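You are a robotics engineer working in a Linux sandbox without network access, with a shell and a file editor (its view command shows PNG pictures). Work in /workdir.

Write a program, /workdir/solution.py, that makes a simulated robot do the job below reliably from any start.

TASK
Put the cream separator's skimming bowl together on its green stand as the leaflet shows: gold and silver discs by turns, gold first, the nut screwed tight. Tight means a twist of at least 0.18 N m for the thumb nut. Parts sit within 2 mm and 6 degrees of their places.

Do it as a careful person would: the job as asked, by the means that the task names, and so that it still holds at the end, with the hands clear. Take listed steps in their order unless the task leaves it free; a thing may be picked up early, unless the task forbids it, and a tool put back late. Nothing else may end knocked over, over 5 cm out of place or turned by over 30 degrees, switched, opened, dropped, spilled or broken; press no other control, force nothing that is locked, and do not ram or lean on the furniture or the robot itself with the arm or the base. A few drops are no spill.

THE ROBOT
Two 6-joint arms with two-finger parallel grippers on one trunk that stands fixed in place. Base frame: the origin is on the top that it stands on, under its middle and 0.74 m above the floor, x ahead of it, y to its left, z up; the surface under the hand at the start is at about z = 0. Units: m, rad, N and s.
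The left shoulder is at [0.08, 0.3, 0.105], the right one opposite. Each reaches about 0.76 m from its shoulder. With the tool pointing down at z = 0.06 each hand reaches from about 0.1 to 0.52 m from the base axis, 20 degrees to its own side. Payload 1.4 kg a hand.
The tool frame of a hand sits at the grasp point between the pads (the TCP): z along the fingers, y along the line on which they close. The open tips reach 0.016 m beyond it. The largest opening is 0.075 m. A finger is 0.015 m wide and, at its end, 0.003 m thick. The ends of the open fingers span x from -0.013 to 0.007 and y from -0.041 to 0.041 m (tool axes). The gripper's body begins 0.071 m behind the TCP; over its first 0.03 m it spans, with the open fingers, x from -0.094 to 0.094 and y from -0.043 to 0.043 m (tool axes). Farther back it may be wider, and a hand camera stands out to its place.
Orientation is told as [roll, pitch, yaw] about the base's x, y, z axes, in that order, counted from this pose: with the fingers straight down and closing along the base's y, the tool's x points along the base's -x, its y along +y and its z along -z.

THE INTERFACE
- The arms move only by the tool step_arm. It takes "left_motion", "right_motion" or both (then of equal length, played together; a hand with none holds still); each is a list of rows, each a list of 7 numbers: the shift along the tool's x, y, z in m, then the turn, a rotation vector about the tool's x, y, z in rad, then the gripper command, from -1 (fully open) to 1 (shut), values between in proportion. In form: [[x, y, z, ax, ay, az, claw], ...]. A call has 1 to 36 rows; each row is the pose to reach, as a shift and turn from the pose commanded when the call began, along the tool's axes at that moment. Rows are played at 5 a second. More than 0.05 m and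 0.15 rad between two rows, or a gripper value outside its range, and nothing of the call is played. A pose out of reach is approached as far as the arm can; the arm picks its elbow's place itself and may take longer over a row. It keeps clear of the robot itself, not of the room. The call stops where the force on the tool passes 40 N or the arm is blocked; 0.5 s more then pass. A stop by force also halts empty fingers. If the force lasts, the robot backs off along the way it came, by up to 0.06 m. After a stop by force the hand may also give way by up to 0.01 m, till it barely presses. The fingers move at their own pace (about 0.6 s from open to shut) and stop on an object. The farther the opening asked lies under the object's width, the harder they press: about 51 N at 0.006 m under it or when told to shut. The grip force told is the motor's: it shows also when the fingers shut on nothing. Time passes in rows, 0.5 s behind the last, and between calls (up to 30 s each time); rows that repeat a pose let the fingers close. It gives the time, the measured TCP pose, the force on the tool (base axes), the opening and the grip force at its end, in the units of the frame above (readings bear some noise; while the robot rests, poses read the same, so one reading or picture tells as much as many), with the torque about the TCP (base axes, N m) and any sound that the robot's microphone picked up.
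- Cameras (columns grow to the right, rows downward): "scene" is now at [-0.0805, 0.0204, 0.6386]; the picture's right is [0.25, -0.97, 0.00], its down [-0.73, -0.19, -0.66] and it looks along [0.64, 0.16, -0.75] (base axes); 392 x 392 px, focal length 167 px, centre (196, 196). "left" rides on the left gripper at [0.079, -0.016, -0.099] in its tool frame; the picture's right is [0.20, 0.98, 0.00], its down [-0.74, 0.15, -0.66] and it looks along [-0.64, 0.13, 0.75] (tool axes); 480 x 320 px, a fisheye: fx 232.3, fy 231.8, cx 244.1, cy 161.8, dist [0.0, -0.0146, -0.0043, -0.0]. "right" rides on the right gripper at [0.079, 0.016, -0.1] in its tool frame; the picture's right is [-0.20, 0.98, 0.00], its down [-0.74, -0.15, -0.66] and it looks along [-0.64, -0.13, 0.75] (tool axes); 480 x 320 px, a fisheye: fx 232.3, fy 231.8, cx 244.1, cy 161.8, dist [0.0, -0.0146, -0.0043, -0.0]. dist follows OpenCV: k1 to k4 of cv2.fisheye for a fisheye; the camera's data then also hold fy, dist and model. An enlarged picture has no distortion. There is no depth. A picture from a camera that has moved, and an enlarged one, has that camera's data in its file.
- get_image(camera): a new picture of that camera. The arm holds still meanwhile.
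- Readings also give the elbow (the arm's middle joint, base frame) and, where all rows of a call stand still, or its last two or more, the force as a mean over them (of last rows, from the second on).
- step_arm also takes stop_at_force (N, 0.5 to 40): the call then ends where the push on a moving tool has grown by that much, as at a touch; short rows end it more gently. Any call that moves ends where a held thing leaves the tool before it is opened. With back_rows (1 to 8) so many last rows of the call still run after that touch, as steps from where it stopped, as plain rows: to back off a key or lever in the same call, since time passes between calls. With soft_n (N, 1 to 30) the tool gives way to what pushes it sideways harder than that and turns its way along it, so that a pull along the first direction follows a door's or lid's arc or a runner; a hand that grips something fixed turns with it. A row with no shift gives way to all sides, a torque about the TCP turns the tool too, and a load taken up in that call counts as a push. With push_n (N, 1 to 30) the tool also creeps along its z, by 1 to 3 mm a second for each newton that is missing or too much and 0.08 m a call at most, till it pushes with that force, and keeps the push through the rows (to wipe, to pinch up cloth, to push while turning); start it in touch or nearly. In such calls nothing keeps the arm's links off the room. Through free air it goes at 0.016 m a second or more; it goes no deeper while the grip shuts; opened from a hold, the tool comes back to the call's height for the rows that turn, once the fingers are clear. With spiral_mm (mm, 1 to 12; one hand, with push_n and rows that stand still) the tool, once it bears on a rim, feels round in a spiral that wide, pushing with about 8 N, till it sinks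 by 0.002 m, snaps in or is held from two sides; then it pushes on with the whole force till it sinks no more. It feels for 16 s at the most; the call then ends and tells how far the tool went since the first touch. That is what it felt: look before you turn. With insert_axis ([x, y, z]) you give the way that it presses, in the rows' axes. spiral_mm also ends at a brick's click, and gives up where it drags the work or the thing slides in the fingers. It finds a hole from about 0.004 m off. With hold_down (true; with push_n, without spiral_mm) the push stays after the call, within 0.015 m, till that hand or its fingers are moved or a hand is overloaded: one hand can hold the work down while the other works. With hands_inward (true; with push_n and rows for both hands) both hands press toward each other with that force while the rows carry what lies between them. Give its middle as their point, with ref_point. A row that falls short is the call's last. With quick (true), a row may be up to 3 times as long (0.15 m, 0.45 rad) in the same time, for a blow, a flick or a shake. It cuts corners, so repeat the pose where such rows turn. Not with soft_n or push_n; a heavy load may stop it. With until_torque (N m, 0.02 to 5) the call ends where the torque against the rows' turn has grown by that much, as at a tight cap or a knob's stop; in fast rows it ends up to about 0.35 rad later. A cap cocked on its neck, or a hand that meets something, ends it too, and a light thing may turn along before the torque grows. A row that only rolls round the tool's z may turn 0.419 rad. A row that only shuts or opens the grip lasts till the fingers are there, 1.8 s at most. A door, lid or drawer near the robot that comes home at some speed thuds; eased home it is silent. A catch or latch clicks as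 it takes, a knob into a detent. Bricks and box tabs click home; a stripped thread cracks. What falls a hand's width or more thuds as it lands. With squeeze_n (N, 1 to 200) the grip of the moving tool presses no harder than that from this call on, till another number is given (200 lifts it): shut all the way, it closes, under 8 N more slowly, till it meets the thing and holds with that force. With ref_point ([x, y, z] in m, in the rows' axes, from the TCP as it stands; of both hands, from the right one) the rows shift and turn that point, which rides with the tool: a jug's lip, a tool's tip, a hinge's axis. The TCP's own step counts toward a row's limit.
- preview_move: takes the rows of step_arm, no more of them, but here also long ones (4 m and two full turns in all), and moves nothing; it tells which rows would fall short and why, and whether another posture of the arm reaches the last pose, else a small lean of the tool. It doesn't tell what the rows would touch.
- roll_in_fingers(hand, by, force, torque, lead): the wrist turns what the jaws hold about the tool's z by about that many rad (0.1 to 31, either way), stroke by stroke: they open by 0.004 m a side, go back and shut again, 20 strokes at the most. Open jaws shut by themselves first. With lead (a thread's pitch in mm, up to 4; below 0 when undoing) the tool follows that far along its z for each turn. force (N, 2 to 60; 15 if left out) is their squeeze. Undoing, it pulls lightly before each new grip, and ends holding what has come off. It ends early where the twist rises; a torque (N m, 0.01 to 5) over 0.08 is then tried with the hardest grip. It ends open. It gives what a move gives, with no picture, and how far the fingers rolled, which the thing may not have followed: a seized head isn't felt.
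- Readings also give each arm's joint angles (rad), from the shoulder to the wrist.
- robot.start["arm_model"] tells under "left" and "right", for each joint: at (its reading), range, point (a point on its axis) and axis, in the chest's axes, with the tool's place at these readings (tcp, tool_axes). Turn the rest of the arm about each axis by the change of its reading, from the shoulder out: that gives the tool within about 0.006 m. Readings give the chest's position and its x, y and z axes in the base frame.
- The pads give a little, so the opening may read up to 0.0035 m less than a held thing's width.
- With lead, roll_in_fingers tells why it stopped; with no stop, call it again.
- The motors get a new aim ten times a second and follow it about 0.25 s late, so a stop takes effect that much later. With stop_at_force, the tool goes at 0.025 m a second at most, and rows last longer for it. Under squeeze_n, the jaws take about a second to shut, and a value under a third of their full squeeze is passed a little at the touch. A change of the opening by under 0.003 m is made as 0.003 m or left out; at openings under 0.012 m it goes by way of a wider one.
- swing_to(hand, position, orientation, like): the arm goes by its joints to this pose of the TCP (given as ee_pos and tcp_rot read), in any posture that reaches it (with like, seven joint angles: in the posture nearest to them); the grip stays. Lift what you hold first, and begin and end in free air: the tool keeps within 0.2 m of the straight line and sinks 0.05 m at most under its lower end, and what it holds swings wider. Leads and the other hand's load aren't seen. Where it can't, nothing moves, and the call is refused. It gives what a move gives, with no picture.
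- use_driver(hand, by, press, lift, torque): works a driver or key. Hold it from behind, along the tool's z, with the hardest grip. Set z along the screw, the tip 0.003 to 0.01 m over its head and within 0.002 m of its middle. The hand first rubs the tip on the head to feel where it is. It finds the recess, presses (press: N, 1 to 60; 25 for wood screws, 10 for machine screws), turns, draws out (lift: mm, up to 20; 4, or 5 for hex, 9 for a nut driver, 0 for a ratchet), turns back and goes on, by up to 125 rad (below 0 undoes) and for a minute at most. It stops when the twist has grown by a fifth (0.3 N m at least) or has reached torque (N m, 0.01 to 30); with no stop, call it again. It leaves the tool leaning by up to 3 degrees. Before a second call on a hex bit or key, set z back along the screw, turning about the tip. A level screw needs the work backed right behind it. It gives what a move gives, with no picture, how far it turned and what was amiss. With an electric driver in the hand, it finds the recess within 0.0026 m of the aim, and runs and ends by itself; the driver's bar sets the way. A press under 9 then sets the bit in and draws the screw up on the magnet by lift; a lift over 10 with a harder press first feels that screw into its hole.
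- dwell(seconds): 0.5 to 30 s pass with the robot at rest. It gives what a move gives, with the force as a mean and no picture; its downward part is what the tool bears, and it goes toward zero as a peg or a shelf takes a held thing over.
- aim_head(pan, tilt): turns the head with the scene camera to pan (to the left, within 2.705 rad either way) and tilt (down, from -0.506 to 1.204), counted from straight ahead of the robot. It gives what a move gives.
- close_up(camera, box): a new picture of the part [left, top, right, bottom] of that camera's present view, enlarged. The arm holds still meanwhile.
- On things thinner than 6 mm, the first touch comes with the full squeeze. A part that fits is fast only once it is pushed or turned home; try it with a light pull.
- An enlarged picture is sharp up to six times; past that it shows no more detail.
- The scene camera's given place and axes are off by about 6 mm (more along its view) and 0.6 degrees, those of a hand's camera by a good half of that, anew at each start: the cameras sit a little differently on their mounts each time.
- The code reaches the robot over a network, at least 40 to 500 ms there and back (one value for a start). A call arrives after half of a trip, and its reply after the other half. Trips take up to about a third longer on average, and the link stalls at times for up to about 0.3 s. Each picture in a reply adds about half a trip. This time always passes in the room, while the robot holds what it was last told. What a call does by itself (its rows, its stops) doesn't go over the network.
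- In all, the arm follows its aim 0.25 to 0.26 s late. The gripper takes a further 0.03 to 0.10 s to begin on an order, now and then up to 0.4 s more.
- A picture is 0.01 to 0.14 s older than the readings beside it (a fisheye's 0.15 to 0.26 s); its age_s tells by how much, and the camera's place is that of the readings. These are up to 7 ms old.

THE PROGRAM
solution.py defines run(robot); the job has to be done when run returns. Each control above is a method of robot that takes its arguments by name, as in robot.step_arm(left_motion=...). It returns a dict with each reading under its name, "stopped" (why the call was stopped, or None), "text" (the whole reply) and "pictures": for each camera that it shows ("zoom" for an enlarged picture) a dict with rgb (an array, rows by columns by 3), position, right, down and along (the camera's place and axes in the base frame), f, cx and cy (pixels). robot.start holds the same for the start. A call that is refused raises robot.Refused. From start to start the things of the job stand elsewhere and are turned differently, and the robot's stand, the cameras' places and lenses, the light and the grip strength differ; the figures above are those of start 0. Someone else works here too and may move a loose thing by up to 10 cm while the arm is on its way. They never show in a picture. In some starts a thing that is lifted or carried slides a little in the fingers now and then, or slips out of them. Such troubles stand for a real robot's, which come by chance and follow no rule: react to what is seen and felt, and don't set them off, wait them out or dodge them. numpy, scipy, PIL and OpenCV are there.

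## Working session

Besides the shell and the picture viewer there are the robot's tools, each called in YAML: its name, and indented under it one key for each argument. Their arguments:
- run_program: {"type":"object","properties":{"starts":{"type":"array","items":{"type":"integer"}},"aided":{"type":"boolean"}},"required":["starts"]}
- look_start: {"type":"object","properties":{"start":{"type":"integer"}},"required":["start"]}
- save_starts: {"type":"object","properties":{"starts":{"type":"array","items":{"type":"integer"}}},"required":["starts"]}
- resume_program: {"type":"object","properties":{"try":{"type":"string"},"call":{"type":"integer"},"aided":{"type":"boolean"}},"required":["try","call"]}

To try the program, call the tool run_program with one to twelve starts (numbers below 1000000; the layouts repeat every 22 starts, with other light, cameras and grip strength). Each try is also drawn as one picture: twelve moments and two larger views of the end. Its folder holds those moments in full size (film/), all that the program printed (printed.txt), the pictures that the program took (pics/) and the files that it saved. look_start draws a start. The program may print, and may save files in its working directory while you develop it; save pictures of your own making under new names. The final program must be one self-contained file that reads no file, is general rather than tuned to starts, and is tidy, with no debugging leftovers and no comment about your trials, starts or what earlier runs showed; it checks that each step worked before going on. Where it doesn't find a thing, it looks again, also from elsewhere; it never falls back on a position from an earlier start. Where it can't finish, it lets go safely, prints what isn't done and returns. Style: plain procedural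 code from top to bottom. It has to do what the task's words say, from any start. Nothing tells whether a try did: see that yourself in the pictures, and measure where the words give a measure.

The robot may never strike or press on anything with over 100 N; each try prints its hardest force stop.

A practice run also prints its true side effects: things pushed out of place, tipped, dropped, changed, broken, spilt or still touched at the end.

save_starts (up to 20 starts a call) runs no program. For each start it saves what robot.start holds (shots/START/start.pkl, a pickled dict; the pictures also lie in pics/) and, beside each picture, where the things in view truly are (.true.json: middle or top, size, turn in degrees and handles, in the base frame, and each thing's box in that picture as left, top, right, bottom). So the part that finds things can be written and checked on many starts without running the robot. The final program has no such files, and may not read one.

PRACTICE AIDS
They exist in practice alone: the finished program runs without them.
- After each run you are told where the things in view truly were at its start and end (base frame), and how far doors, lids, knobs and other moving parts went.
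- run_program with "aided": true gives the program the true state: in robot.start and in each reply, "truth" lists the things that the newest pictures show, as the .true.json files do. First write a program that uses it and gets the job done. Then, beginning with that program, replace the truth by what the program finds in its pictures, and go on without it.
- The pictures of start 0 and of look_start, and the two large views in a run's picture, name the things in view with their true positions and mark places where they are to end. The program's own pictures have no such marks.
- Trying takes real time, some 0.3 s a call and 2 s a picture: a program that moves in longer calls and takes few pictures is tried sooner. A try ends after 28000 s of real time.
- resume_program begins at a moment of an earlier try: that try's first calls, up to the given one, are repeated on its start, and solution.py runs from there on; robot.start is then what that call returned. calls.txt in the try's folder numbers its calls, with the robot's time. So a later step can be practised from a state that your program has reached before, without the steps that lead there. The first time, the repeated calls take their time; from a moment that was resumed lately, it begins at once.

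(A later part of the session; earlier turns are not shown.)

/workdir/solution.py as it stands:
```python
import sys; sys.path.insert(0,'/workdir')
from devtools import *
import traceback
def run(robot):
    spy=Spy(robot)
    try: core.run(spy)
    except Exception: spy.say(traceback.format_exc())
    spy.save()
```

```bash
cd /workdir && sed -n 420,850p final.py
```

```text
            step = np.linalg.solve(info, slopes.T @ (share * offsets).sum(axis=1) - prior @ gone)
        body["foot"] = body["foot"] + step[:3]
        body["axis"] = turn(step[3:]) @ body["axis"]
    match = strengths * np.exp(-0.5 * ((offsets - (slopes @ step)[:, None]) / 1.0) ** 2)
    body["score"] = float(weights @ match.max(axis=1) / weights.sum())
    body["seen"] = float(weights.sum() * spacing)
    body["info"] = info
    return body


def direction_maps(view, shrink):
    """For eight directions, how much each pixel of the shrunk picture looks like an edge across it; with a border."""
    if shrink not in view:
        small = cv2.resize(view["tone"], None, fx=1 / shrink, fy=1 / shrink, interpolation=cv2.INTER_AREA)
        gx, gy = cv2.Sobel(small, cv2.CV_32F, 1, 0) / 4, cv2.Sobel(small, cv2.CV_32F, 0, 1) / 4
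        xx, xy, yy = (gx * gx).sum(axis=2), (gx * gy).sum(axis=2), (gy * gy).sum(axis=2)
        maps = []
        for a in np.arange(8) * np.pi / 8:
            across = np.cos(a) ** 2 * xx + np.sin(2 * a) * xy + np.sin(a) ** 2 * yy
            maps.append(cv2.GaussianBlur((across / (xx + yy + 1e-9)) ** 3 * across / (across + 0.06 ** 2), (0, 0), 0.7))
        view[shrink] = np.pad(np.array(maps, np.float32), ((0, 0), (BORDER, BORDER + 1), (BORDER, BORDER + 1)))
    return view[shrink]


def likely_shifts(view, body, others, reach, count):
    """The best few guesses of the body's pose, shifted across the view by up to reach."""
    depth = (body["foot"] - view["eye"]) @ view["axes"][:, 2]
    scale = view["f"] / depth
    shrink = max(1, int(round(scale * 0.0011)))
    n = min(BORDER, int(reach * scale / shrink) + 1)
    maps = direction_maps(view, shrink)[:, BORDER - n:, BORDER - n:]
    _, pixels, normals, weights, _ = edges_in_view(view, body, others, 3.0)
    bins = np.round(np.arctan2(normals[:, 1], normals[:, 0]) * 8 / np.pi).astype(int) % 8
    total = np.zeros((2 * n + 1, 2 * n + 1), np.float32)
    for (u, v), k, weight in zip(((pixels + 0.5) / shrink).astype(int), bins, weights):
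        total += weight * maps[k, v:v + 2 * n + 1, u:u + 2 * n + 1]
    rows, cols = np.nonzero(total == cv2.dilate(total, np.ones((5, 5), np.uint8)))
    best = np.argsort(-total[rows, cols])[:count]
    return [dict(body, foot=body["foot"] + view["axes"][:, :2] @ [cols[i] - n, rows[i] - n] * shrink / scale,
                 rough=total[rows[i], cols[i]] / max(weights.sum(), 1)) for i in best]


# ---------------------------------------------------------------- looking with a hand's camera

ANY_TILT = (0.0, 0.1, 0.2)


def finger_points(width):
    """For each finger and each of its sections, the section's corners in the tool's frame."""
    return np.array([[[(x, side * (width * 500 + out), z) for x in (x0, x1) for out in (0, thick)]
                      for z, x0, x1, thick in FINGER] for side in (-1, 1)]) * 1e-3


def close_up(robot, arm, points, margin):
    """An enlarged picture from the hand's camera that takes in these points."""
    camera, (f, centre) = tool_pose(arm) @ arm["mount"], arm["lens"]
    rays = unit((points - camera[:3, 3]) @ camera[:3, :3])
    pixels = unit(rays[:, :2]) * np.arccos(rays[:, 2:]) * f + centre
    low = np.clip(pixels.min(axis=0) - margin, 0, [440, 280])
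    high = np.clip(pixels.max(axis=0) + margin, low + 40, [480, 320])
    picture = robot.close_up(camera=arm["hand"], box=[int(n) for n in (*low, *high)])["pictures"]["zoom"]
    arm["joints"] = joints_for(arm["hand"], camera_pose(picture) @ np.linalg.inv(arm["given_mount"]))
    if arm["settled"]:
        lag = np.clip(joints_for(arm["hand"], arm["aim"]) - arm["joints"], -MOST_LAG, MOST_LAG)
        arm["lag"], arm["settled"] = 0.4 * arm["lag"] + 0.6 * lag, False
    return picture


def look(robot, arm, bodies, margin=12):
    """A view of these bodies, with the fingers masked out."""
    picture = close_up(robot, arm, np.vstack([surface_points(body) for body in bodies]), margin)
    tool = tool_pose(arm)
    view = make_view(picture, tool @ arm["mount"])
    free = np.ones(view["free"].shape, np.uint8)
    for sections in project(view, carried(tool, finger_points(arm["width"]))):
        for pair in zip(sections, sections[1:]):
            hull = cv2.convexHull(np.clip(np.vstack(pair), -5000, 5000).astype(np.int32))
            cv2.fillConvexPoly(free, hull, 0)
    view["free"] = cv2.erode(free, np.ones((7, 7), np.uint8)) > 0
    return view


def find_fingertips(robot, arm):
    """How far from their given place the hand's camera sees the open fingertips; None if it does not see them."""
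    points, ways = [], []
    for side in (-1, 1):
        tip = FINGERTIP * [1e-3, side * 1e-3, 1e-3] + [0, side * WIDEST / 2, 0]
        for a, b in zip(tip, tip[1:]):
            count = max(2, int(np.linalg.norm(b - a) / 0.0008))
            points += [a + (b - a) * (k + 0.5) / count for k in range(count)]
            ways += [unit(b - a)] * count
    points, ways = np.array(points), np.array(ways)
    view = make_view(close_up(robot, arm, carried(tool_pose(arm), points), 18), arm["given_mount"])
    sight = frame_about(unit(points.mean(axis=0) - view["eye"]), [1, 0, 0])
    fits = []
    for shift in np.array(list(itertools.product(range(-4, 5), range(-4, 5), range(-6, 7, 2)))) * 0.0022 @ sight.T:
        for sigma in (14, 10, 7, 4, 2.5, 1.2, 1.2):
            pixels = project(view, points + shift)
            normals = unit(project(view, points + shift + 1e-4 * ways) - pixels)[:, ::-1] * [1, -1]
            offsets, strengths = edge_peaks(view, pixels, normals, int(2.5 * sigma) + 2)
            slopes = pixel_slopes(view, points + shift, normals)
            match = strengths * np.exp(-0.5 * (offsets / sigma) ** 2)
            share = match / (match.sum(axis=1, keepdims=True) + 0.15) / (8 * sigma ** 2)
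            info = slopes.T @ (slopes * share.sum(axis=1, keepdims=True)) + np.eye(3) / 0.005 ** 2
            shift = shift + np.linalg.solve(info, slopes.T @ (share * offsets).sum(axis=1))
        fits.append((match.max(axis=1).mean(), shift))
    score, shift = max(fits, key=lambda fit: fit[0])
    return shift if score > 0.72 else None


def calibrate_camera(robot, arm):
    """Corrects the camera's place on the hand, once it has seen the fingertips alike against two backgrounds."""
    shifts = [find_fingertips(robot, arm)]
    for x, y in ((0.25, 0.25), (0.3, 0.12), (0.36, 0.22), (0.24, 0.14)):
        place = np.array([x, y * SIDE[arm["hand"]], 0.17])
        travel(robot, arm, raised(arm, make_pose(place, tool_axes(outward_yaw(arm, place) / 2, 0.1))))
        shifts = [shift for shift in shifts + [find_fingertips(robot, arm)] if shift is not None]
        alike = [shift for shift in shifts if np.linalg.norm(shift - shifts[-1]) < 0.0015]
        if len(alike) > 1:
            shifts = alike
            break
    if shifts:
        arm["mount"] = shifted(arm["given_mount"], -np.median(shifts, axis=0))


def best_fit(fits):
    return max(fits, key=lambda fit: fit.get("score", 0.0))


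def refine_body(view, body, others=(), shift=0.02, tilt=0.15):
    """Fits again from a little higher and lower, as two edges close together are easily mistaken for each other."""
    return best_fit([fit_body(view, dict(body, foot=body["foot"] + body["axis"] * rise), others, 2.5, shift, tilt)
                     for rise in (-0.001, 0, 0.001)])


def find_body(view, body, others=(), reach=0.01, tilts=(0.0,), tilt=0.15):
    """The best fit of the body within reach of where it is thought to be."""
    fits = []
    for depth in np.arange(-int(reach / 0.013), int(reach / 0.013) + 1) * 0.012:
        for lean in [turn([t * np.cos(a), t * np.sin(a), 0]) for t in tilts for a in np.arange(4 if t else 1) * np.pi / 2]:
            guess = dict(body, foot=body["foot"] + unit(body["foot"] - view["eye"]) * depth, axis=lean @ body["axis"])
            fits += [fit_body(view, start, others, blur, tilt=tilt)
                     for start in likely_shifts(view, guess, others, reach, 2) for blur in (4.0, 9.0)]
    return refine_body(view, best_fit(fits or [body]), others, tilt=tilt)


def find_nearby(view, body, others):
    """Finds a body whose pose is well known; where it does not fit there, searches farther."""
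    found = find_body(view, body, others, 0.006)
    return found if found["score"] > 0.62 else best_fit([found, find_body(view, body, others, 0.015, ANY_TILT)])


def learn_offsets(arm, body, known):
    """Corrects the joints' readings by a sighting of a thing that stands still, and gives the thing's new pose.

    known holds the thing's place as the head saw it, and its height if it stands upright on something."""
    hand, seen = arm["hand"], moved(np.linalg.inv(tool_pose(arm)), body)
    arm["sightings"].append((arm["joints"], seen, known))

    def misfit(offsets):
        errors, places = [offsets / 0.03], {}
        for joints, sighting, thing in arm["sightings"][-30:]:
            world = moved(pose_at(hand, joints + offsets), sighting)
            places.setdefault(thing[:2], []).append(world["foot"][:2])
            if thing[2] is not None:
                errors += [world["axis"][:2] / 0.012, [(world["foot"][2] - thing[2]) / 0.001]]
        for place, found in places.items():
            errors += [(found - np.mean(found, axis=0)).ravel() / 0.001, (np.mean(found, axis=0) - place) / 0.008]
        return np.concatenate(errors)

    arm["offsets"] = least_squares(misfit, arm["offsets"], loss="soft_l1", f_scale=2.0, x_scale=0.03, max_nfev=6).x
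    return moved(tool_pose(arm), seen)


# ---------------------------------------------------------------- surveying the table

TABLE_MIDDLE = np.array([0.33, 0.0, 0.0])
SURVEY_FOCUS = 750.0

# The map of the table: its corner, the size of a cell, and the place of every cell.
MAP_CORNER, MAP_CELL = np.array([0.05, -0.6]), 0.002
MAP_PLACES = np.stack(np.mgrid[0:300, 0:600], axis=-1) * MAP_CELL + MAP_CORNER

# The boards with their pegs and with the rails that the ring lies on, and the stand's plate.
BOARDS = [{"size": (0.27, 0.25, BOARD_TOP), "pegs": [(x, 0.086) for x in (-0.09, 0, 0.09)], "rails": [(-0.09, -0.016), (-0.09, 0.008)]},
          {"size": (0.27, 0.18, BOARD_TOP), "pegs": [(x, y) for x in (-0.09, 0, 0.09) for y in (-0.045, 0.045)], "rails": []}]
RAIL_SIZE = (0.085, 0.006, 0.017)
PLATE_SIZE = (0.15, 0.11, 0.01)
ON_PEG = 0.018
WALL_HEIGHT = 0.08

# How well a profile has to fit to be taken for a part; the small and the plain ones fit other things too.
LEAST_SCORE = {"ring": 0.63, "distributor": 0.55, "disc": 0.56, "divider": 0.68, "hood": 0.6, "nut": 0.7}


def head_view(robot, target):
    """Six close-ups from the head about the target, joined into one view."""
    first = robot.start["pictures"]["scene"]
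    way = target - first["position"]
    robot.aim_head(pan=float(np.arctan2(way[1], way[0])), tilt=float(min(1.2, np.arctan2(-way[2], np.hypot(way[0], way[1])))))
    half, u, v = int(0.26 * first["f"]), int(first["cx"]), int(first["cy"])
    centre = np.round(np.array([3 * half, 2 * half]) * SURVEY_FOCUS / first["f"]) - 4
    rgb = np.zeros((int(2 * centre[1]), int(2 * centre[0]), 3), np.uint8)
    for left, top in itertools.product((u - 3 * half, u - half, u + half), (v - 2 * half, v)):
        box = [left - 1, top - 1, left + 2 * half + 1, top + 2 * half + 1]
        tile = robot.close_up(camera="scene", box=box)["pictures"]["zoom"]
        scale = SURVEY_FOCUS / tile["f"]
        shift = centre - 0.5 - scale * (np.array([tile["cx"], tile["cy"]]) - 0.5)
        cv2.warpAffine(tile["rgb"], np.c_[np.eye(2) * scale, shift], rgb.shape[1::-1], rgb, cv2.INTER_LINEAR, cv2.BORDER_TRANSPARENT)
    return make_view({"rgb": rgb, "f": SURVEY_FOCUS, "cx": centre[0], "cy": centre[1]}, camera_pose(tile))


def table_map(view, image, height):
    """The image as it would look from straight above, were everything in it at this height."""
    pixels = project(view, np.dstack([MAP_PLACES, np.full(MAP_PLACES.shape[:2], height)]))
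    return cv2.remap(image, pixels.astype(np.float32), None, cv2.INTER_LINEAR)


def colour_masks(view):
    """Which pixels are grey or white, dark grey, green, and patterned, judged against the table's wood."""
    rgb = cv2.GaussianBlur(view["rgb"], (0, 0), 1.5).astype(np.float32) + 4
    middle = table_map(view, rgb, 0.0)[30:250, 100:500].reshape(-1, 3)
    middle = middle[middle[:, 0] > 0]
    wood = np.median(middle[middle[:, 2] / middle[:, 0] < np.percentile(middle[:, 2] / middle[:, 0], 40)], axis=0)
    red, green, blue = (rgb / wood).transpose(2, 0, 1)
    is_green = (green > 1.25 * red) & (green ** 2 > 1.25 * red * blue)
    is_grey = (blue > 1.35 * red) & ~is_green
    contrast = np.linalg.norm(cv2.morphologyEx(view["tone"], cv2.MORPH_GRADIENT, np.ones((3, 3))), axis=2)
    is_patterned = cv2.blur((contrast > max(0.08, 2 * np.median(contrast))).astype(np.float32), (21, 21)) > 0.6
    return [mask.astype(np.float32) for mask in (is_grey, is_grey & (green < 0.8), is_green, is_patterned)]


def find_block(mask, size, yaws):
    """The rectangle of this size whose edge best follows the mask's edge on the map."""
    cells, fits = np.round(np.array(size[1::-1]) / MAP_CELL / 2).astype(int) * 2, []
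    for yaw in yaws:
        turning = cv2.getRotationMatrix2D((299.5, 149.5), np.degrees(-yaw), 1) + [[0, 0, 0], [0, 0, 150]]
        turned = cv2.warpAffine(mask, turning, (600, 600))
        inner, whole, outer = (cv2.boxFilter(turned, -1, tuple(int(n) for n in cells + more), normalize=False) for more in (-12, 0, 12))
        _, score, _, at = cv2.minMaxLoc((2 * whole - inner - outer) / (12 * cells.sum()))
        middle = (cv2.invertAffineTransform(turning) @ [at[0] - 0.5, at[1] - 0.5, 1])[::-1] * MAP_CELL + MAP_CORNER
        fits.append({"middle": middle, "yaw": yaw, "size": np.array(size), "score": score})
    return best_fit(fits)


def beyond(block, places):
    """How far these places lie outside the block's outline; below zero inside it."""
    local = (places - block["middle"]) @ turn_about(2, block["yaw"])[:2, :2]
    return (np.abs(local) - block["size"][:2] / 2).max(axis=-1)


def find_furnishings(view, placed):
    """The boards with their pegs and rails, the stand, and how far each cell of the map is from the big things
    round about; None unless the boards and the stand are seen."""
    grey, dark, green, patterned = (table_map(view, mask, BOARD_TOP) for mask in colour_masks(view))
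    scene = {"blocks": [], "pegs": []}
    for board in BOARDS:
        block = find_block(dark, board["size"], np.radians(np.arange(-30, 31)))
        dark[beyond(block, MAP_PLACES) < 0.004] = 0
        pose = make_pose([*block["middle"], BOARD_TOP], turn_about(2, block["yaw"]))
        scene["pegs"] += [make_body("peg", carried(pose, np.array([*peg, 0]))) for peg in board["pegs"]]
        scene["blocks"] += [block] + [dict(block, middle=carried(pose, np.array([*rail, 0]))[:2], size=np.array(RAIL_SIZE))
                                      for rail in board["rails"]]
    plate = find_block(green, PLATE_SIZE, np.radians(np.arange(0, 180, 3)))
    stand = find_body(view, assembly(make_body("stand", [*plate["middle"], 0]), placed), (), 0.01, tilt=0.01)
    scene["blocks"].append(plate)
    scene["stand"] = make_body("stand", on_level(view, stand, 0.0)["foot"])
    foreign = (grey + green > 0.5) & (np.min([beyond(block, MAP_PLACES) for block in scene["blocks"]], axis=0) > 0.006)
    big = np.max([cv2.morphologyEx(mask.astype(np.uint8), cv2.MORPH_OPEN, np.ones((33, 33), np.uint8))
                  for mask in (foreign, patterned > 0.5)], axis=0)
    scene["room"] = np.minimum(cv2.distanceTransform(1 - big, cv2.DIST_L2, 5) * MAP_CELL, 1)
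    return scene if min(block["score"] for block in scene["blocks"]) > 0.35 else None


def room_at(scene, places):
    cells = np.clip(np.round((places[..., :2] - MAP_CORNER) / MAP_CELL).astype(int), 0, np.array(MAP_PLACES.shape[:2]) - 1)
    return scene["room"][cells[..., 0], cells[..., 1]]


def on_level(view, body, height):
    """The body moved along the line of sight to this height."""
    ray = body["foot"] - view["eye"]
    return dict(body, foot=view["eye"] + ray * (height - view["eye"][2]) / ray[2])


def radius_of(body):
    return max(r for r, _, _ in PROFILES[body["kind"]]) * 1e-3


def apart(one, other):
    return np.linalg.norm(one["foot"][:2] - other["foot"][:2])


def resting(scene, part):
    """The part at the height at which it rests on a peg, on the rails, on a board, on an edge or on the table."""
    place, radius = part["foot"][:2], radius_of(part)
    if part["kind"] in ("disc", "divider") and any(apart(peg, part) < 0.015 for peg in scene["pegs"]):
        return dict(part, foot=np.array([*place, ON_PEG]), axis=UP)
    angles = np.arange(72) * np.pi / 36
    rim = place + (radius - 0.002) * np.c_[np.cos(angles), np.sin(angles)]
    ground = np.max([(beyond(block, rim) < 0) * block["size"][2] for block in scene["blocks"]], axis=0)
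    if tilt_of(part) > 0.08 and ground.max() > ground.min():
        return dict(part, foot=np.array([*place, ground.min() + radius * np.sin(tilt_of(part))]))
    return dict(part, foot=np.array([*place, ground.max()]), axis=UP)


def candidates(view, scene, kind, count):
    """The places on the table that look most like a part of this kind, each with its best fit."""
    guesses, kept = [], []
    for x, y in itertools.product(np.arange(0.14, 0.6, 0.08), np.arange(-0.44, 0.45, 0.08)):
        body = make_body(kind, [x, y, 0.01])
        if len(edges_in_view(view, body, (), 3.0)[0]) > 20:
            guesses += [on_level(view, guess, 0.01) for guess in likely_shifts(view, body, (), 0.042, 3)]
    for guess in sorted(guesses, key=lambda guess: -guess["rough"]):
        if len(kept) < count and room_at(scene, guess["foot"]) > 0 and all(apart(guess, other) > 0.02 for other in kept):
            kept.append(guess)
    return [find_body(view, guess, (), 0.008, (0, 0.2)) for guess in kept]


def metal_of(view, disc):
    """Whether a disc's cone is gold or silver; None for the other parts."""
    if disc["kind"] != "disc":
        return None
    points = surface_points(dict(disc, shape=[(24.3, 5.3, 1), (21.3, 8.3, 1), (18.3, 11.3, 1)]), 36)
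    pixels = project(view, points[~hidden_by(disc, points, view["eye"])])[None].astype(np.float32)
    red, _, blue = cv2.remap(view["rgb"], pixels, None, cv2.INTER_LINEAR, borderMode=cv2.BORDER_REPLICATE)[0].T + 1.0
    return "gold" if np.median(blue / red) < 0.55 else "silver"


def add_parts(view, scene):
    """Adds to the scene the parts that are still missing from it, the clearest first, no two in one place."""
    wanted, parts = [step[:2] for step in STEPS[len(scene["placed"]):]], []
    for part in scene["parts"]:
        wanted.remove((part["kind"], part["metal"]))
    kinds = [kind for kind, _ in wanted]
    for fit in [fit for kind in sorted(set(kinds)) for fit in candidates(view, scene, kind, kinds.count(kind) * 3 // 2 + 5)]:
        part = resting(scene, on_level(view, fit, 0.012))
        part = resting(scene, on_level(view, fit, part["foot"][2]))
        doubt = sum(0.04 for _, thing, _ in scene["failures"] if thing["kind"] == part["kind"] and apart(thing, part) < 0.015)
        parts.append(dict(part, metal=metal_of(view, fit), score=fit["score"] - doubt))
    for part in sorted(parts, key=lambda part: -part["score"]):
        others = scene["parts"] + [scene["stand"]] + (scene["pegs"] if part["foot"][2] != ON_PEG else [])
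        alone = all(apart(part, other) > 0.65 * (radius_of(part) + radius_of(other)) for other in others)
        if part["score"] > LEAST_SCORE[part["kind"]] and (part["kind"], part["metal"]) in wanted and alone:
            wanted.remove((part["kind"], part["metal"]))
            scene["parts"].append(part)


def survey(robot, arms, scene):
    """Learns from the head's camera what lies where."""
    for arm in arms:
        park(robot, arm)
    for aside in (0.0, 0.05, -0.05):
        view = head_view(robot, TABLE_MIDDLE + [aside, aside, 0])
        furnishings = find_furnishings(view, scene["placed"])
        if furnishings:
            break
    scene.update(furnishings or {}, parts=[])
    require("stand" in scene, "the boards and the stand are not to be seen")
    add_parts(view, scene)
    for arm in arms:
        if arm["stand"] is None or apart(arm["stand"], scene["stand"]) > 0.025:
            arm["stand"] = dict(scene["stand"], sighted=False)


def search_from_above(robot, arms, scene, kind, metal):
    """Looks over the table with the hands' cameras until such a part is found."""
    for arm in arms:
        for x, y in ((0.22, 0.12), (0.34, 0.1), (0.4, 0.3), (0.26, 0.33)):
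            if not parts_like(scene, kind, metal):
                place = np.array([x, y * SIDE[arm["hand"]], 0.2])
                travel(robot, arm, raised(arm, make_pose(place, tool_axes(outward_yaw(arm, place) / 2, 0.0))))
                add_parts(look(robot, arm, [make_body("hood", tool_pose(arm)[:3, 3] * [1, 1, 0] + [0.06, 0, 0])], 80), scene)
        park(robot, arm)


def parts_like(scene, kind, metal):
    return [part for part in scene["parts"] if (part["kind"], part["metal"]) == (kind, metal)]


# ---------------------------------------------------------------- planning grips

# How each kind of part is gripped: its width there, the opening to come down with, the top of the gripped band, the
# heights that the fingertips may take (the best first), how far its middle lies aside of the fingers, the tool's leans
# in degrees, and the squeeze. The ring is pinched by its wall, leaning far so that the inner finger passes the spindle.
LEANS = (10, 15, 20, 25, 30, 35, 40, 45, 50)
GRIPS = {
    "ring": {"width": 0.0047, "opening": 0.02, "band": 0.005, "tips": (0.0005,), "aside": (-0.02965, 0.02965),
             "leans": (40, 45), "squeeze": 15},
    "distributor": {"width": 0.021, "opening": 0.042, "band": 0.05, "tips": (0.018, 0.03), "aside": (0,),
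                    "leans": LEANS, "squeeze": 25},
    "disc": {"width": 0.054, "opening": 0.065, "band": 0.0015, "tips": (-0.005, -0.003, -0.0015, 0.0), "aside": (0,),
             "leans": LEANS, "squeeze": 20},
    "divider": {"width": 0.027, "opening": 0.045, "band": 0.028, "tips": (0.016,), "aside": (0,),
                "leans": LEANS, "squeeze": 20},
    "hood": {"width": 0.063, "opening": 0.075, "band": 0.036, "tips": (0.014, 0.022), "aside": (0,),
             "leans": LEANS, "squeeze": 30},
    "nut": {"width": 0.0294, "opening": 0.045, "band": 0.012, "tips": (0.003,), "aside": (0,),
            "leans": LEANS, "squeeze": 20},
}
OVER_SPINDLE = SPINDLE_TOP + 0.009


def hand_points(opening, width):
    """Points on the fingers, open and closed, on the gripper's body and on its camera, in the tool's frame."""
    fingers = finger_points(opening)
    points = [fingers.reshape(-1, 3), (fingers[:, :, :2] + fingers[:, :, 2:]).reshape(-1, 3) / 2,
              finger_points(width)[:, :2].reshape(-1, 3)]
    points.append([(x, y, z) for x in (-0.09, -0.04, 0.012) for y in (-0.045, 0, 0.045) for z in (-0.071, -0.13)])
    points.append([(x, y, z) for x in (0.06, 0.08, 0.098) for y in (-0.033, -0.011, 0.011, 0.033) for z in (-0.085, -0.12)])
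    return np.vstack(points)


def solid(points):
    """The planes that bound these points."""
    return np.unique(ConvexHull(points).equations.round(5), axis=0)


def block_points(block):
    """The corners of a block that stands on the table."""
    corners = np.array([(x, y, z) for x in (-0.5, 0.5) for y in (-0.5, 0.5) for z in (-1, 1)]) * block["size"]
    return corners @ turn_about(2, block["yaw"]).T + [*block["middle"], 0]


def ground_solid(block):
    """A surface that the fingertips may touch but not enter: touching it counts as being well clear."""
    planes = solid(block_points(block))
    top = planes[:, 2] > 0.5
    planes[top] = 3 * planes[top] + [0, 0, 0, 0.004]
    return planes[planes[:, 2] > -0.5]
```

```bash
cd /workdir && sed -n 850,1313p final.py
```

```text
def clearance(scene, body, poses, part):
    """How far the hand stays in each pose from everything round the body, bar the part that it takes or holds."""
    rules = GRIPS[part["kind"]]
    hand = hand_points(rules["opening"], rules["width"])
    points = np.array([carried(pose, hand) for pose in poses])
    near = [thing for thing in scene["parts"] + scene["pegs"] if thing is not part and apart(thing, body) < 0.19]
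    near += [scene["stand"]] * bool(apart(scene["stand"], body) > 0.03)
    solids = [np.array([[0, 0, 3, 0.004]])] + [ground_solid(block) for block in scene["blocks"]]
    solids += [solid(surface_points(thing)) for thing in near]
    gaps = [(points @ planes[:, :3].T + planes[:, 3]).max(axis=-1) for planes in solids]
    gaps.append(np.maximum(room_at(scene, points) - 0.005, points[..., 2] - WALL_HEIGHT))
    return np.min(gaps, axis=0).min(axis=-1)


def grip_pose(part, grip):
    """The tool's pose for a grip: its yaw about the part's axis, its lean, the fingertips' height and side."""
    yaw, lean, tips, aside = grip
    depth = GRIPS[part["kind"]]["band"] - tips
    ahead = min(0.004, depth * (1 / np.tan(lean) - np.tan(lean)) / 2)
    frame = frame_about(part["axis"], [np.cos(yaw), np.sin(yaw), 0])
    axes = frame @ tool_axes(0, lean)
    return make_pose(part["foot"] + frame @ [-ahead, -aside, tips] - axes @ CORNER, axes)


def placing_pose(held, stand, yaw, height):
    """The tool's pose that has the held part in line with the spindle, with its foot at this height."""
    forward = -np.cross([0, 1, 0], held["axis"])
    axes = frame_about(stand["axis"], [np.cos(yaw), np.sin(yaw), 0]) @ frame_about(held["axis"], -forward).T
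    return make_pose(stand["foot"] + stand["axis"] * height - axes @ held["foot"], axes)


def plan_placing(arm, scene, held, lowest):
    """The best yaw to put a held part on with, and how good it is; below zero where there is none."""
    stand = scene["stand"]
    outward = outward_yaw(arm, stand["foot"])
    yaws = outward + np.radians(np.arange(-45, 46, 15))
    room = np.array([min(joint_room(arm, placing_pose(held, stand, yaw, height)) for height in (OVER_SPINDLE + 0.007, lowest))
                     for yaw in yaws])
    clear = clearance(scene, stand, [placing_pose(held, stand, yaw, lowest) for yaw in yaws], held["source"])
    merit = np.minimum(np.minimum((room - 0.03) / 0.1, (clear - 0.003) / 0.008), 1)
    merit += np.clip(room, 0, 0.5) - 0.05 * np.abs(yaws - outward)
    return yaws[merit.argmax()], merit.max()


def turning_range(arm, stand, held):
    """The lowest and the highest yaw that the hand can turn the held nut to."""
    outward = outward_yaw(arm, stand["foot"])
    yaws = [yaw for yaw in outward + np.radians(np.arange(-80, 81, 5))
            if all(joint_room(arm, placing_pose(held, stand, yaw, height)) > 0.1 for height in (0.106, 0.12))]
    return min(yaws, default=outward), max(yaws, default=outward)


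def plan_grip(arm, scene, part, lowest):
    """The best grip of this hand that also serves to put the part on, and how good it is."""
    rules, outward = GRIPS[part["kind"]], outward_yaw(arm, part["foot"])
    failed = [yaw for hand, thing, yaw in scene["failures"] if hand == arm["hand"] and apart(thing, part) < 0.015]
    heights = rules["tips"] if apart(part, scene["stand"]) > 0.03 else rules["tips"][-1:]
    grips, merits, poses = [], [], []
    for lean, aside in itertools.product(np.radians(rules["leans"]), rules["aside"]):
        held = moved(np.linalg.inv(grip_pose(part, (outward, lean, heights[0], aside))), dict(part, source=part))
        merit = plan_placing(arm, scene, held, lowest)[1]
        if merit < 0:
            continue
        merit += -lean if aside == 0 else lean
        if part["kind"] == "nut":
            merit += np.ptp(turning_range(arm, scene["stand"], held))
        for yaw in outward + np.radians(np.arange(-100, 101, 10)):
            pose = grip_pose(part, (yaw, lean, heights[0], aside))
            room = min(joint_room(arm, pose), joint_room(arm, shifted(pose, 0.06 * UP)))
            again = sum(0.2 + 0.4 * (abs(yaw - old) < 0.4) for old in failed)
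            for rank, tips in enumerate(heights if room > 0.04 else ()):
                grips.append((yaw, lean, tips, aside))
                poses.append(grip_pose(part, grips[-1]))
                merits.append(merit + min(room / 0.15, 1) - 0.15 * abs(yaw - outward) - 0.2 * rank - again)
    if not grips:
        return None, -np.inf
    merits = merits + np.minimum(clearance(scene, part, poses, part) - 0.004, 0) / 0.002
    return grips[merits.argmax()], merits.max()


# ---------------------------------------------------------------- taking a part and putting it on

# How each kind of part goes on: the heights at which it is lined up, each with the miss allowed there, the height of
# its hole, the height by which that is threaded, and how far over its seat it is let go.
FITS = {
    "ring": {"stops": ((OVER_SPINDLE, 0.006), (0.053, 0.001)), "hole": 0.0, "threaded": None, "drop": 0.006},
    "distributor": {"stops": ((OVER_SPINDLE, 0.0015),), "hole": 0.013, "threaded": 0.098, "drop": 0.005},
    "disc": {"stops": ((OVER_SPINDLE, 0.005), (0.094, 0.0018)), "hole": 0.014, "threaded": None, "drop": 0.009},
    "divider": {"stops": ((OVER_SPINDLE, 0.005), (0.096, 0.0015)), "hole": 0.014, "threaded": None, "drop": 0.003},
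    "hood": {"stops": ((OVER_SPINDLE, 0.004), (0.085, 0.0012)), "hole": 0.06, "threaded": None, "drop": -0.002},
    "nut": {"stops": ((OVER_SPINDLE - 0.002, 0.0012),), "hole": 0.0, "threaded": None, "drop": 0.0},
}


def height_of(kind):
    return max(z for _, z, _ in PROFILES[kind]) * 1e-3


def assembly(stand, placed):
    """The stand with what shows of the parts that are on it, as one body."""
    kinds, gap = [kind for kind, _ in placed], [(np.nan, np.nan, 0)]
    shown = placed[kinds.index("hood"):] if "hood" in kinds else placed[1:-1][:1] + placed[-1:]
    shape = list(PROFILES["stand"])
    for kind, height in shown:
        shape += gap + [(r, z + height * 1e3, weight) for r, z, weight in PROFILES[kind]]
    discs = [height * 1e3 for kind, height in placed if kind in ("disc", "divider")]
    if len(discs) > 1 and "hood" not in kinds:
        shape += gap + [(0, discs[0], 0), (26.9, discs[0], 0), (26.9, discs[-1], 0), (0, discs[-1], 0)]
    return dict(stand, shape=shape)


def holds(arm, kind):
    """Whether the fingers are closed on something as wide as this kind of part."""
    width = GRIPS[kind]["width"]
    return max(0.0015, width - 0.0045) < arm["width"] < width + 0.002 and arm["force"] > 5


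def shut_on(robot, arm, kind, squeeze):
    set_fingers(robot, arm, 0.0, squeeze_n=squeeze)
    if not holds(arm, kind):
        set_fingers(robot, arm, 0.0)
    require(holds(arm, kind), f"the fingers missed the {kind}")


def sight_part(robot, arm, scene, part, guess, reach):
    """Finds the part with the hand's camera, and gives its pose."""
    view = look(robot, arm, [guess], 12 + reach * 1500)
    others = [dict(other, foot=other["foot"] + guess["foot"] - part["foot"]) for other in scene["parts"]
              if other is not part and apart(other, part) < 0.1]
    found = find_body(view, guess, others, reach, ANY_TILT) if reach > 0.01 else find_nearby(view, guess, others)
    require(found["score"] > 0.55 and metal_of(view, found) == part["metal"], f"the {part['kind']} is not where it was")
    return learn_offsets(arm, found, (*part["foot"][:2], part["foot"][2] if tilt_of(part) == 0 else None))


def take(robot, arm, scene, part, grip):
    """Comes down on the part and grips it."""
    kind, rules = part["kind"], GRIPS[part["kind"]]
    hover = max(0.045, height_of(kind) + 0.018 - grip[2], SPINDLE_TOP * (apart(part, scene["stand"]) < 0.03) - part["foot"][2])
    arm["opening"] = rules["opening"]
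    found, over = part, TRAVEL_HEIGHT
    # An arm whose readings have not been corrected yet looks from higher up first.
    for height in [hover + 0.045] * (not arm["sightings"]) + [hover]:
        travel(robot, arm, raised(arm, shifted(grip_pose(found, grip), UP * height), 0.0), over)
        found, over = sight_part(robot, arm, scene, part, found, 0.03 if arm["sightings"] else 0.04), 0.0
    require(np.linalg.norm(found["axis"] - part["axis"]) < 0.15, f"the {kind} does not lie as it did")
    above, near = (shifted(grip_pose(found, grip), UP * height) for height in (hover, 0.012))
    settle_at(robot, arm, near, [raised(arm, pose, 0.0) for pose in [above] + upright_line(above, near, 0.02)[:-1]])
    for looks_left in (3, 2, 1, 0):
        found = sight_part(robot, arm, scene, part, found, 0.006)
        goal = grip_pose(found, grip)
        miss = (goal - tool_pose(arm))[:2, 3]
        if np.linalg.norm(miss) < 0.002 or not looks_left:
            break
        settle_at(robot, arm, shifted(goal, UP * 0.012))
    goal = shifted(goal, -UP * 0.003 * (grip[2] > -0.004 and kind == "disc"))
    move(robot, arm, upright_line(tool_pose(arm), goal, 0.006))
    shut_on(robot, arm, kind, rules["squeeze"])
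    held = dict(moved(np.linalg.inv(tool_pose(arm)), found), source=part)
    arm["held"] = dict(held, foot=held["foot"] * [1, 0, 1] + [0, grip[3], 0])


def sight_both(robot, arm, scene):
    """Finds the held part and the stand in one picture, and gives both."""
    kind, reach = arm["held"]["kind"], 0.008 if arm["stand"]["sighted"] else 0.03
    require(holds(arm, kind), f"the {kind} slipped out")
    guess = assembly(arm["stand"], scene["placed"])
    view = look(robot, arm, [moved(tool_pose(arm), arm["held"]), guess], 6 + reach * 700)
    part = find_nearby(view, moved(tool_pose(arm), arm["held"]), [guess])
    stand = find_body(view, guess, [part], reach, tilt=0.05)
    if stand["score"] < 0.55:
        stand = best_fit([stand, find_body(view, guess, [part], 0.03, tilt=0.05)])
    require(part["score"] > 0.42, f"the {kind} is not to be seen in the fingers")
    arm["held"], arm["stand"]["sighted"] = moved(np.linalg.inv(tool_pose(arm)), part), False
    require(stand["score"] > 0.42, "the stand is not where it was")
    stand = learn_offsets(arm, stand, (*scene["stand"]["foot"][:2], 0.0))
    return moved(tool_pose(arm), arm["held"]), stand


def line_up(robot, arm, scene, yaw, height, tolerance):
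    """Brings the held part in line with the spindle at this height."""
    hole = FITS[arm["held"]["kind"]]["hole"]
    for looks in range(8):
        part, stand = sight_both(robot, arm, scene)
        meeting = min(height + hole, SPINDLE_TOP)
        arm["stand"] = dict(stand, foot=stand["foot"] + (stand["axis"] - UP) * meeting, axis=UP, sighted=True)
        miss = part["foot"] + (part["axis"] - UP) * hole - arm["stand"]["foot"]
        slack = 1 + 0.2 * max(0, looks - 2)
        if np.linalg.norm(miss[:2]) < tolerance * slack and tilt_of(part) < 0.035 * slack:
            return
        goal = placing_pose(arm["held"], arm["stand"], yaw, height)
        require(joint_room(arm, shifted(goal, 0.007 * UP)) > 0, f"the {part['kind']} has turned in the fingers")
        settle_at(robot, arm, goal)
    raise Trouble(f"the {part['kind']} does not come in line with the spindle")


def bring(robot, arm, scene, lowest):
    """Lifts the held part, carries it to the spindle and lines it up; gives the yaw that it goes on with."""
    rise(robot, arm, 0.04)
    require(holds(arm, arm["held"]["kind"]), f"the {arm['held']['kind']} slipped out")
    yaw, _ = plan_placing(arm, scene, arm["held"], lowest)
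    for height, tolerance in FITS[arm["held"]["kind"]]["stops"]:
        goal = placing_pose(arm["held"], arm["stand"], yaw, height)
        if height > SPINDLE_TOP:
            goal = raised(arm, goal, goal[2, 3] + (0.002 if arm["stand"]["sighted"] else 0.012))
            travel(robot, arm, goal, goal[2, 3])
        else:
            settle_at(robot, arm, goal, upright_line(tool_pose(arm), goal, 0.012)[:-1])
        line_up(robot, arm, scene, yaw, height, tolerance)
    return yaw


def lower(robot, arm, yaw, height, stride):
    """Takes the held part straight down to this height; where it bears on an edge, feels round for the way in."""
    goal = placing_pose(arm["held"], arm["stand"], yaw, height)
    move(robot, arm, upright_line(tool_pose(arm), goal, stride))
    for radius in (0.003, 0.006):
        if tool_pose(arm)[2, 3] > goal[2, 3] + 0.005:
            circle = [shifted(goal, radius * np.array([np.cos(a), np.sin(a), 0])) for a in np.linspace(0, 2 * np.pi, 9)]
            move(robot, arm, circle + [goal])
    require(tool_pose(arm)[2, 3] < goal[2, 3] + 0.012, f"the {arm['held']['kind']} does not go down")


def let_go(robot, arm):
    set_fingers(robot, arm, min(WIDEST, GRIPS[arm["held"]["kind"]]["width"] + 0.01))
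    arm["held"] = None
    rise(robot, arm, 0.04)


def put_on(robot, arm, scene, seat):
    """Takes the held part down the spindle, to its seat or a little over it."""
    rules = FITS[arm["held"]["kind"]]
    yaw = bring(robot, arm, scene, seat + rules["drop"])
    if rules["threaded"]:
        lower(robot, arm, yaw, rules["threaded"], 0.005)
    lower(robot, arm, yaw, seat + rules["drop"], 0.007)


def sight_on_stand(robot, arm, scene, kind, height):
    """Finds a part at about this height on the stand; gives its pose over the stand's foot, and its metal."""
    stand = assembly(arm["stand"], scene["placed"])
    view = look(robot, arm, [stand, make_body(kind, stand["foot"] + UP * height)], 12)
    both = find_body(view, assembly(arm["stand"], scene["placed"] + [(kind, height)]), (), 0.008, tilt=0.05)
    part = make_body(kind, both["foot"] + both["axis"] * height, both["axis"])
    stand = refine_body(view, dict(stand, foot=both["foot"], axis=both["axis"]), [part], 0.002, 0.02)
    part = refine_body(view, part, [stand])
    if part["score"] < 0.55:
        guesses = [dict(part, foot=stand["foot"] + stand["axis"] * z) for z in np.arange(height, SPINDLE_TOP, 0.015)]
        part = best_fit([part] + [find_body(view, guess, [stand], 0.012, ANY_TILT) for guess in guesses])
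    to_stand = np.linalg.inv(make_pose(stand["foot"], frame_about(stand["axis"], [1, 0, 0])))
    found = moved(to_stand, part)
    if kind == "nut":
        # The distance of so small a part is uncertain; the spindle that it is on tells it.
        ray = unit(found["foot"] + UP * 0.007 - carried(to_stand, view["eye"]))
        found["foot"] = found["foot"] - ray * np.clip(found["foot"][:2] @ ray[:2] / (ray[:2] @ ray[:2]), -0.005, 0.005)
    return dict(found, metal=metal_of(view, part))


def is_seated(found, metal, seat):
    return found["score"] > 0.5 and found["metal"] == metal and tilt_of(found) < 0.08 and np.linalg.norm(found["foot"] - UP * seat) < 0.0023


# ---------------------------------------------------------------- screwing the nut on

# A light grip, which slips before it does harm; the rise in torque that ends a stroke; the most that the wrist reads
# on a nut that runs freely; and the reading that the nut is tightened to: the 0.18 N m asked for, the wrist's friction
# and a good margin.
LIGHT_GRIP = 0.0265
RUNNING_TORQUE = 0.2
FREE_READING = 0.15
TIGHT_READING = 0.5


def yaw_of(arm):
    pose = tool_pose(arm)
    return np.arctan2(-pose[0, 1], pose[1, 1])


def swing(robot, arm, start, end, height, wait=0, **options):
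    """After waiting some rows for the fingers, swings the hand about the spindle; tells whether the torque ended that."""
    yaws = [start] * wait + list(np.linspace(start, end, int(abs(end - start) / 0.26) + 2)[1:])
    return move(robot, arm, [placing_pose(arm["held"], arm["stand"], yaw, height) for yaw in yaws], 0.1, quick=True, **options)


def start_nut(robot, arm, scene, seat):
    """Sets the held nut on the spindle's tip and gives it a first turn."""
    yaw = bring(robot, arm, scene, seat)
    move(robot, arm, upright_line(tool_pose(arm), placing_pose(arm["held"], arm["stand"], yaw, THREAD_TOP - 0.005), 0.005))
    require(is_seated(sight_on_stand(robot, arm, scene, "nut", THREAD_TOP), None, THREAD_TOP), "the nut does not sit on the thread")
    swing(robot, arm, yaw, turning_range(arm, arm["stand"], arm["held"])[0], THREAD_TOP - 0.004, until_torque=RUNNING_TORQUE)


def run_down(robot, arm, scene, height, seat):
    """Turns the nut down the thread stroke by stroke, looking how far it has come, and tightens it on its seat."""
    (low, high), stops = turning_range(arm, arm["stand"], arm["held"]), 0
    for stroke in range(int(16 * np.pi / max(high - low, 0.5)) + 6):
        arm["opening"] = 0.05
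        swing(robot, arm, yaw_of(arm), high, height, 1, squeeze_n=200)
        arm["opening"] = LIGHT_GRIP
        stopped = swing(robot, arm, high, low, height - 0.001, 2, until_torque=RUNNING_TORQUE)
        require(holds(arm, "nut"), "the nut is not between the fingers")
        height = max(seat, height - THREAD_PITCH * (high - yaw_of(arm)) / (2 * np.pi))
        if stopped or stroke % 5 == 2 or height == seat:
            nut = sight_on_stand(robot, arm, scene, "nut", height)
            height = nut["foot"][2] if nut["score"] > 0.5 else height
        if height < seat + (0.0012 if stopped else 0.0001) and tighten(robot, arm, (low + high) / 2, seat):
            return
        stops = stops + 1 if stopped and yaw_of(arm) > high - 0.6 else 0
        require(stops < 4, "the nut jams on the thread")
    raise Trouble("the nut does not run down")


def tighten(robot, arm, middle, seat):
    """Turns the nut on in small steps with the hardest grip, till it stands the full torque; False if it runs freely."""
    for _ in range(5):
        yaw, arm["opening"] = middle + 0.35, 0.05
        swing(robot, arm, yaw_of(arm), yaw, seat, 1)
        shut_on(robot, arm, "nut", 200)
        torque, firm = 0.0, 0
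        while firm < 2 and yaw > middle - 0.45:
            yaw -= np.clip((TIGHT_READING - torque) / 6 + 0.01, 0.01, 0.08)
            move(robot, arm, [placing_pose(arm["held"], arm["stand"], yaw, seat)])
            torque = arm["torque"]
            firm += torque > TIGHT_READING
        if firm or torque < FREE_READING:
            return firm > 0
    raise Trouble("the nut does not come tight")


# ---------------------------------------------------------------- the job

def set_down(robot, arm, scene):
    """Puts the held part down on the nearest free, level spot."""
    held, choices = arm["held"], []
    things = [thing for thing in scene["parts"] if thing is not held["source"]] + scene["pegs"] + [scene["stand"]]
    for x, y in itertools.product(np.arange(0.2, 0.5, 0.02), np.arange(-0.34, 0.35, 0.02)):
        spot = resting(scene, make_body(held["kind"], [x, y, 0]))
        free = min([abs(beyond(block, spot["foot"][:2])) for block in scene["blocks"]] + [room_at(scene, spot["foot"]) - 0.03]
                   + [apart(thing, spot) - radius_of(thing) - 0.01 for thing in things]) - radius_of(held)
        goal = placing_pose(held, spot, outward_yaw(arm, spot["foot"]), -0.001)
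        room = min(joint_room(arm, goal), joint_room(arm, shifted(goal, UP * 0.05)))
        choices.append((min(free / 0.03, room / 0.2, 1) - np.linalg.norm((goal - tool_pose(arm))[:2, 3]), goal))
    goal = max(choices, key=lambda choice: choice[0])[1]
    travel(robot, arm, shifted(goal, UP * 0.04), OVER_SPINDLE + 0.04)
    move(robot, arm, upright_line(tool_pose(arm), goal, 0.006))
    let_go(robot, arm)


def over_stand(arm):
    """The height of the held part if it is on the spindle or over it, else None."""
    part = moved(tool_pose(arm), arm["held"])
    return part["foot"][2] if apart(part, arm["stand"]) < 0.03 else None


def free_hand(robot, arms, arm, scene):
    """Leaves the hand empty and above the work, whatever it was doing. A nut that is on its thread stays there."""
    if arm["held"] is not None and holds(arm, arm["held"]["kind"]):
        height = over_stand(arm)
        if height is None or arm["held"]["kind"] != "nut" or height > THREAD_TOP - 0.001:
            rise(robot, arm, 0.02 if height is None else max(0.0, OVER_SPINDLE + 0.005 - height))
            if not arm["stand"]["sighted"]:
                survey(robot, arms, scene)
            set_down(robot, arm, scene)
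            return
    arm["held"] = None
    if tool_pose(arm)[2, 3] < TRAVEL_HEIGHT:
        set_fingers(robot, arm, min(WIDEST, max(arm["opening"], arm["width"] + 0.012)))
        rise(robot, arm, 0.04)


def inspect(robot, arm, scene, kind, seat):
    """Looks at the stand afresh, from a little to one side."""
    yaw = outward_yaw(arm, arm["stand"]["foot"]) + 0.3 * SIDE[arm["hand"]]
    arm["opening"] = WIDEST
    travel(robot, arm, raised(arm, make_pose(arm["stand"]["foot"] + UP * OVER_SPINDLE, tool_axes(yaw, 0.3)), 0.0))
    return sight_on_stand(robot, arm, scene, kind, seat)


def find_parts(robot, arms, scene, kind, metal):
    """The parts of this sort; where none is known, looks with the head and then with the hands."""
    if not parts_like(scene, kind, metal):
        survey(robot, arms, scene)
    if not parts_like(scene, kind, metal):
        search_from_above(robot, arms, scene, kind, metal)
    require(parts_like(scene, kind, metal), f"no {metal + ' ' if metal else ''}{kind} is to be found")
    return parts_like(scene, kind, metal)


def choose(arms, scene, parts, seat):
    """The part that is best to take, with the hand and the grip for it; a hand that is at work already is preferred."""
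    kind = parts[0]["kind"]
    plans = [(*plan_grip(arm, scene, part, seat + FITS[kind]["drop"]), arm, part) for part in parts for arm in arms]
    grip, merit, arm, part = max(plans, key=lambda plan: plan[1] + 0.2 * (tool_pose(plan[2])[0, 3] > 0.3))
    require(grip, f"the {kind} is out of reach")
    return arm, part, grip


def fit_part(robot, arm, scene, part, grip, seat):
    """Takes the part and puts it on; screws the nut tight."""
    take(robot, arm, scene, part, grip)
    if part["kind"] != "nut":
        put_on(robot, arm, scene, seat)
    elif apart(part, scene["stand"]) < 0.01:
        run_down(robot, arm, scene, part["foot"][2], seat)
    else:
        start_nut(robot, arm, scene, seat)
        run_down(robot, arm, scene, THREAD_TOP, seat)
    let_go(robot, arm)


def again(action, *arguments):
    """Does something that a mishap may cut short, beginning anew up to twice."""
    for tries_left in (2, 1, 0):
        try:
            return action(*arguments)
        except Trouble as trouble:
            require(tries_left, str(trouble))


def do_step(robot, arms, scene, kind, metal, seat):
    """Gets one part onto its seat; after a mishap, looks where it has got to and tries anew."""
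    astray = []
    for _ in range(7):
        arm, part, grip = choose(arms, scene, astray or again(find_parts, robot, arms, scene, kind, metal), seat)
        again(park, robot, arms[arm is arms[0]])
        try:
            fit_part(robot, arm, scene, part, grip, seat)
            found, finished = sight_on_stand(robot, arm, scene, kind, seat), True
        except Trouble as trouble:
            print(f"Trying again: {trouble}")
            near_stand = apart({"foot": tool_pose(arm)[:3, 3]}, arm["stand"]) < 0.1
            again(free_hand, robot, arms, arm, scene)
            found, finished = {"score": 0.0} if near_stand or astray else None, False
        if found and not is_seated(found, metal, seat):
            found = again(inspect, robot, arm, scene, kind, seat)
        if found and is_seated(found, metal, seat) and (finished or kind != "nut"):
            scene["parts"] = [other for other in scene["parts"] if other is not part]
            return
        scene["failures"].append((arm["hand"], part, grip[0]))
        on_stand = found and found["score"] > LEAST_SCORE[kind] and found["metal"] == metal and found["foot"][2] > seat - 0.002
        astray = [dict(found, foot=found["foot"] + scene["stand"]["foot"])] if on_stand else []
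        scene["parts"] = [other for other in scene["parts"] if astray and other is not part]
    raise Trouble(f"the {kind} does not go on")


def run(robot):
    arms, scene = [make_arm(robot, hand) for hand in SIDE], {"placed": [], "parts": [], "failures": []}
    try:
        for arm in arms:
            again(calibrate_camera, robot, arm)
            again(park, robot, arm)
        for kind, metal, seat in STEPS:
            do_step(robot, arms, scene, kind, metal, seat)
            scene["placed"].append((kind, seat))
        print("The bowl is together and its nut is tight.")
    except (Trouble, robot.Refused) as trouble:
        print(f"Stopped: {trouble}. Not done:", ", ".join(kind for kind, _, _ in STEPS[len(scene["placed"]):]))
    for arm in arms:
        try:
            again(free_hand, robot, arms, arm, scene)
            again(park, robot, arm)
        except Trouble as trouble:
            print(f"The {arm['hand']} hand could not be taken aside: {trouble}")
```

```bash
cd /workdir && cp final.py solution.py && cp final.py tmp/final_v1.py && md5sum solution.py && python -m pyflakes solution.py 2>&1 | head; nproc; free -g; df -h /workdir | tail -1
```

```text
91124df548e16d5010f5ee75871b2d18  solution.py
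python3.13: No module named pyflakes
2
               total        used        free      shared  buff/cache   available
Mem:               3           0           3           0           0           3
Swap:              0           0           0
/dev/vda        252G  2.0G   80G   3% /
```

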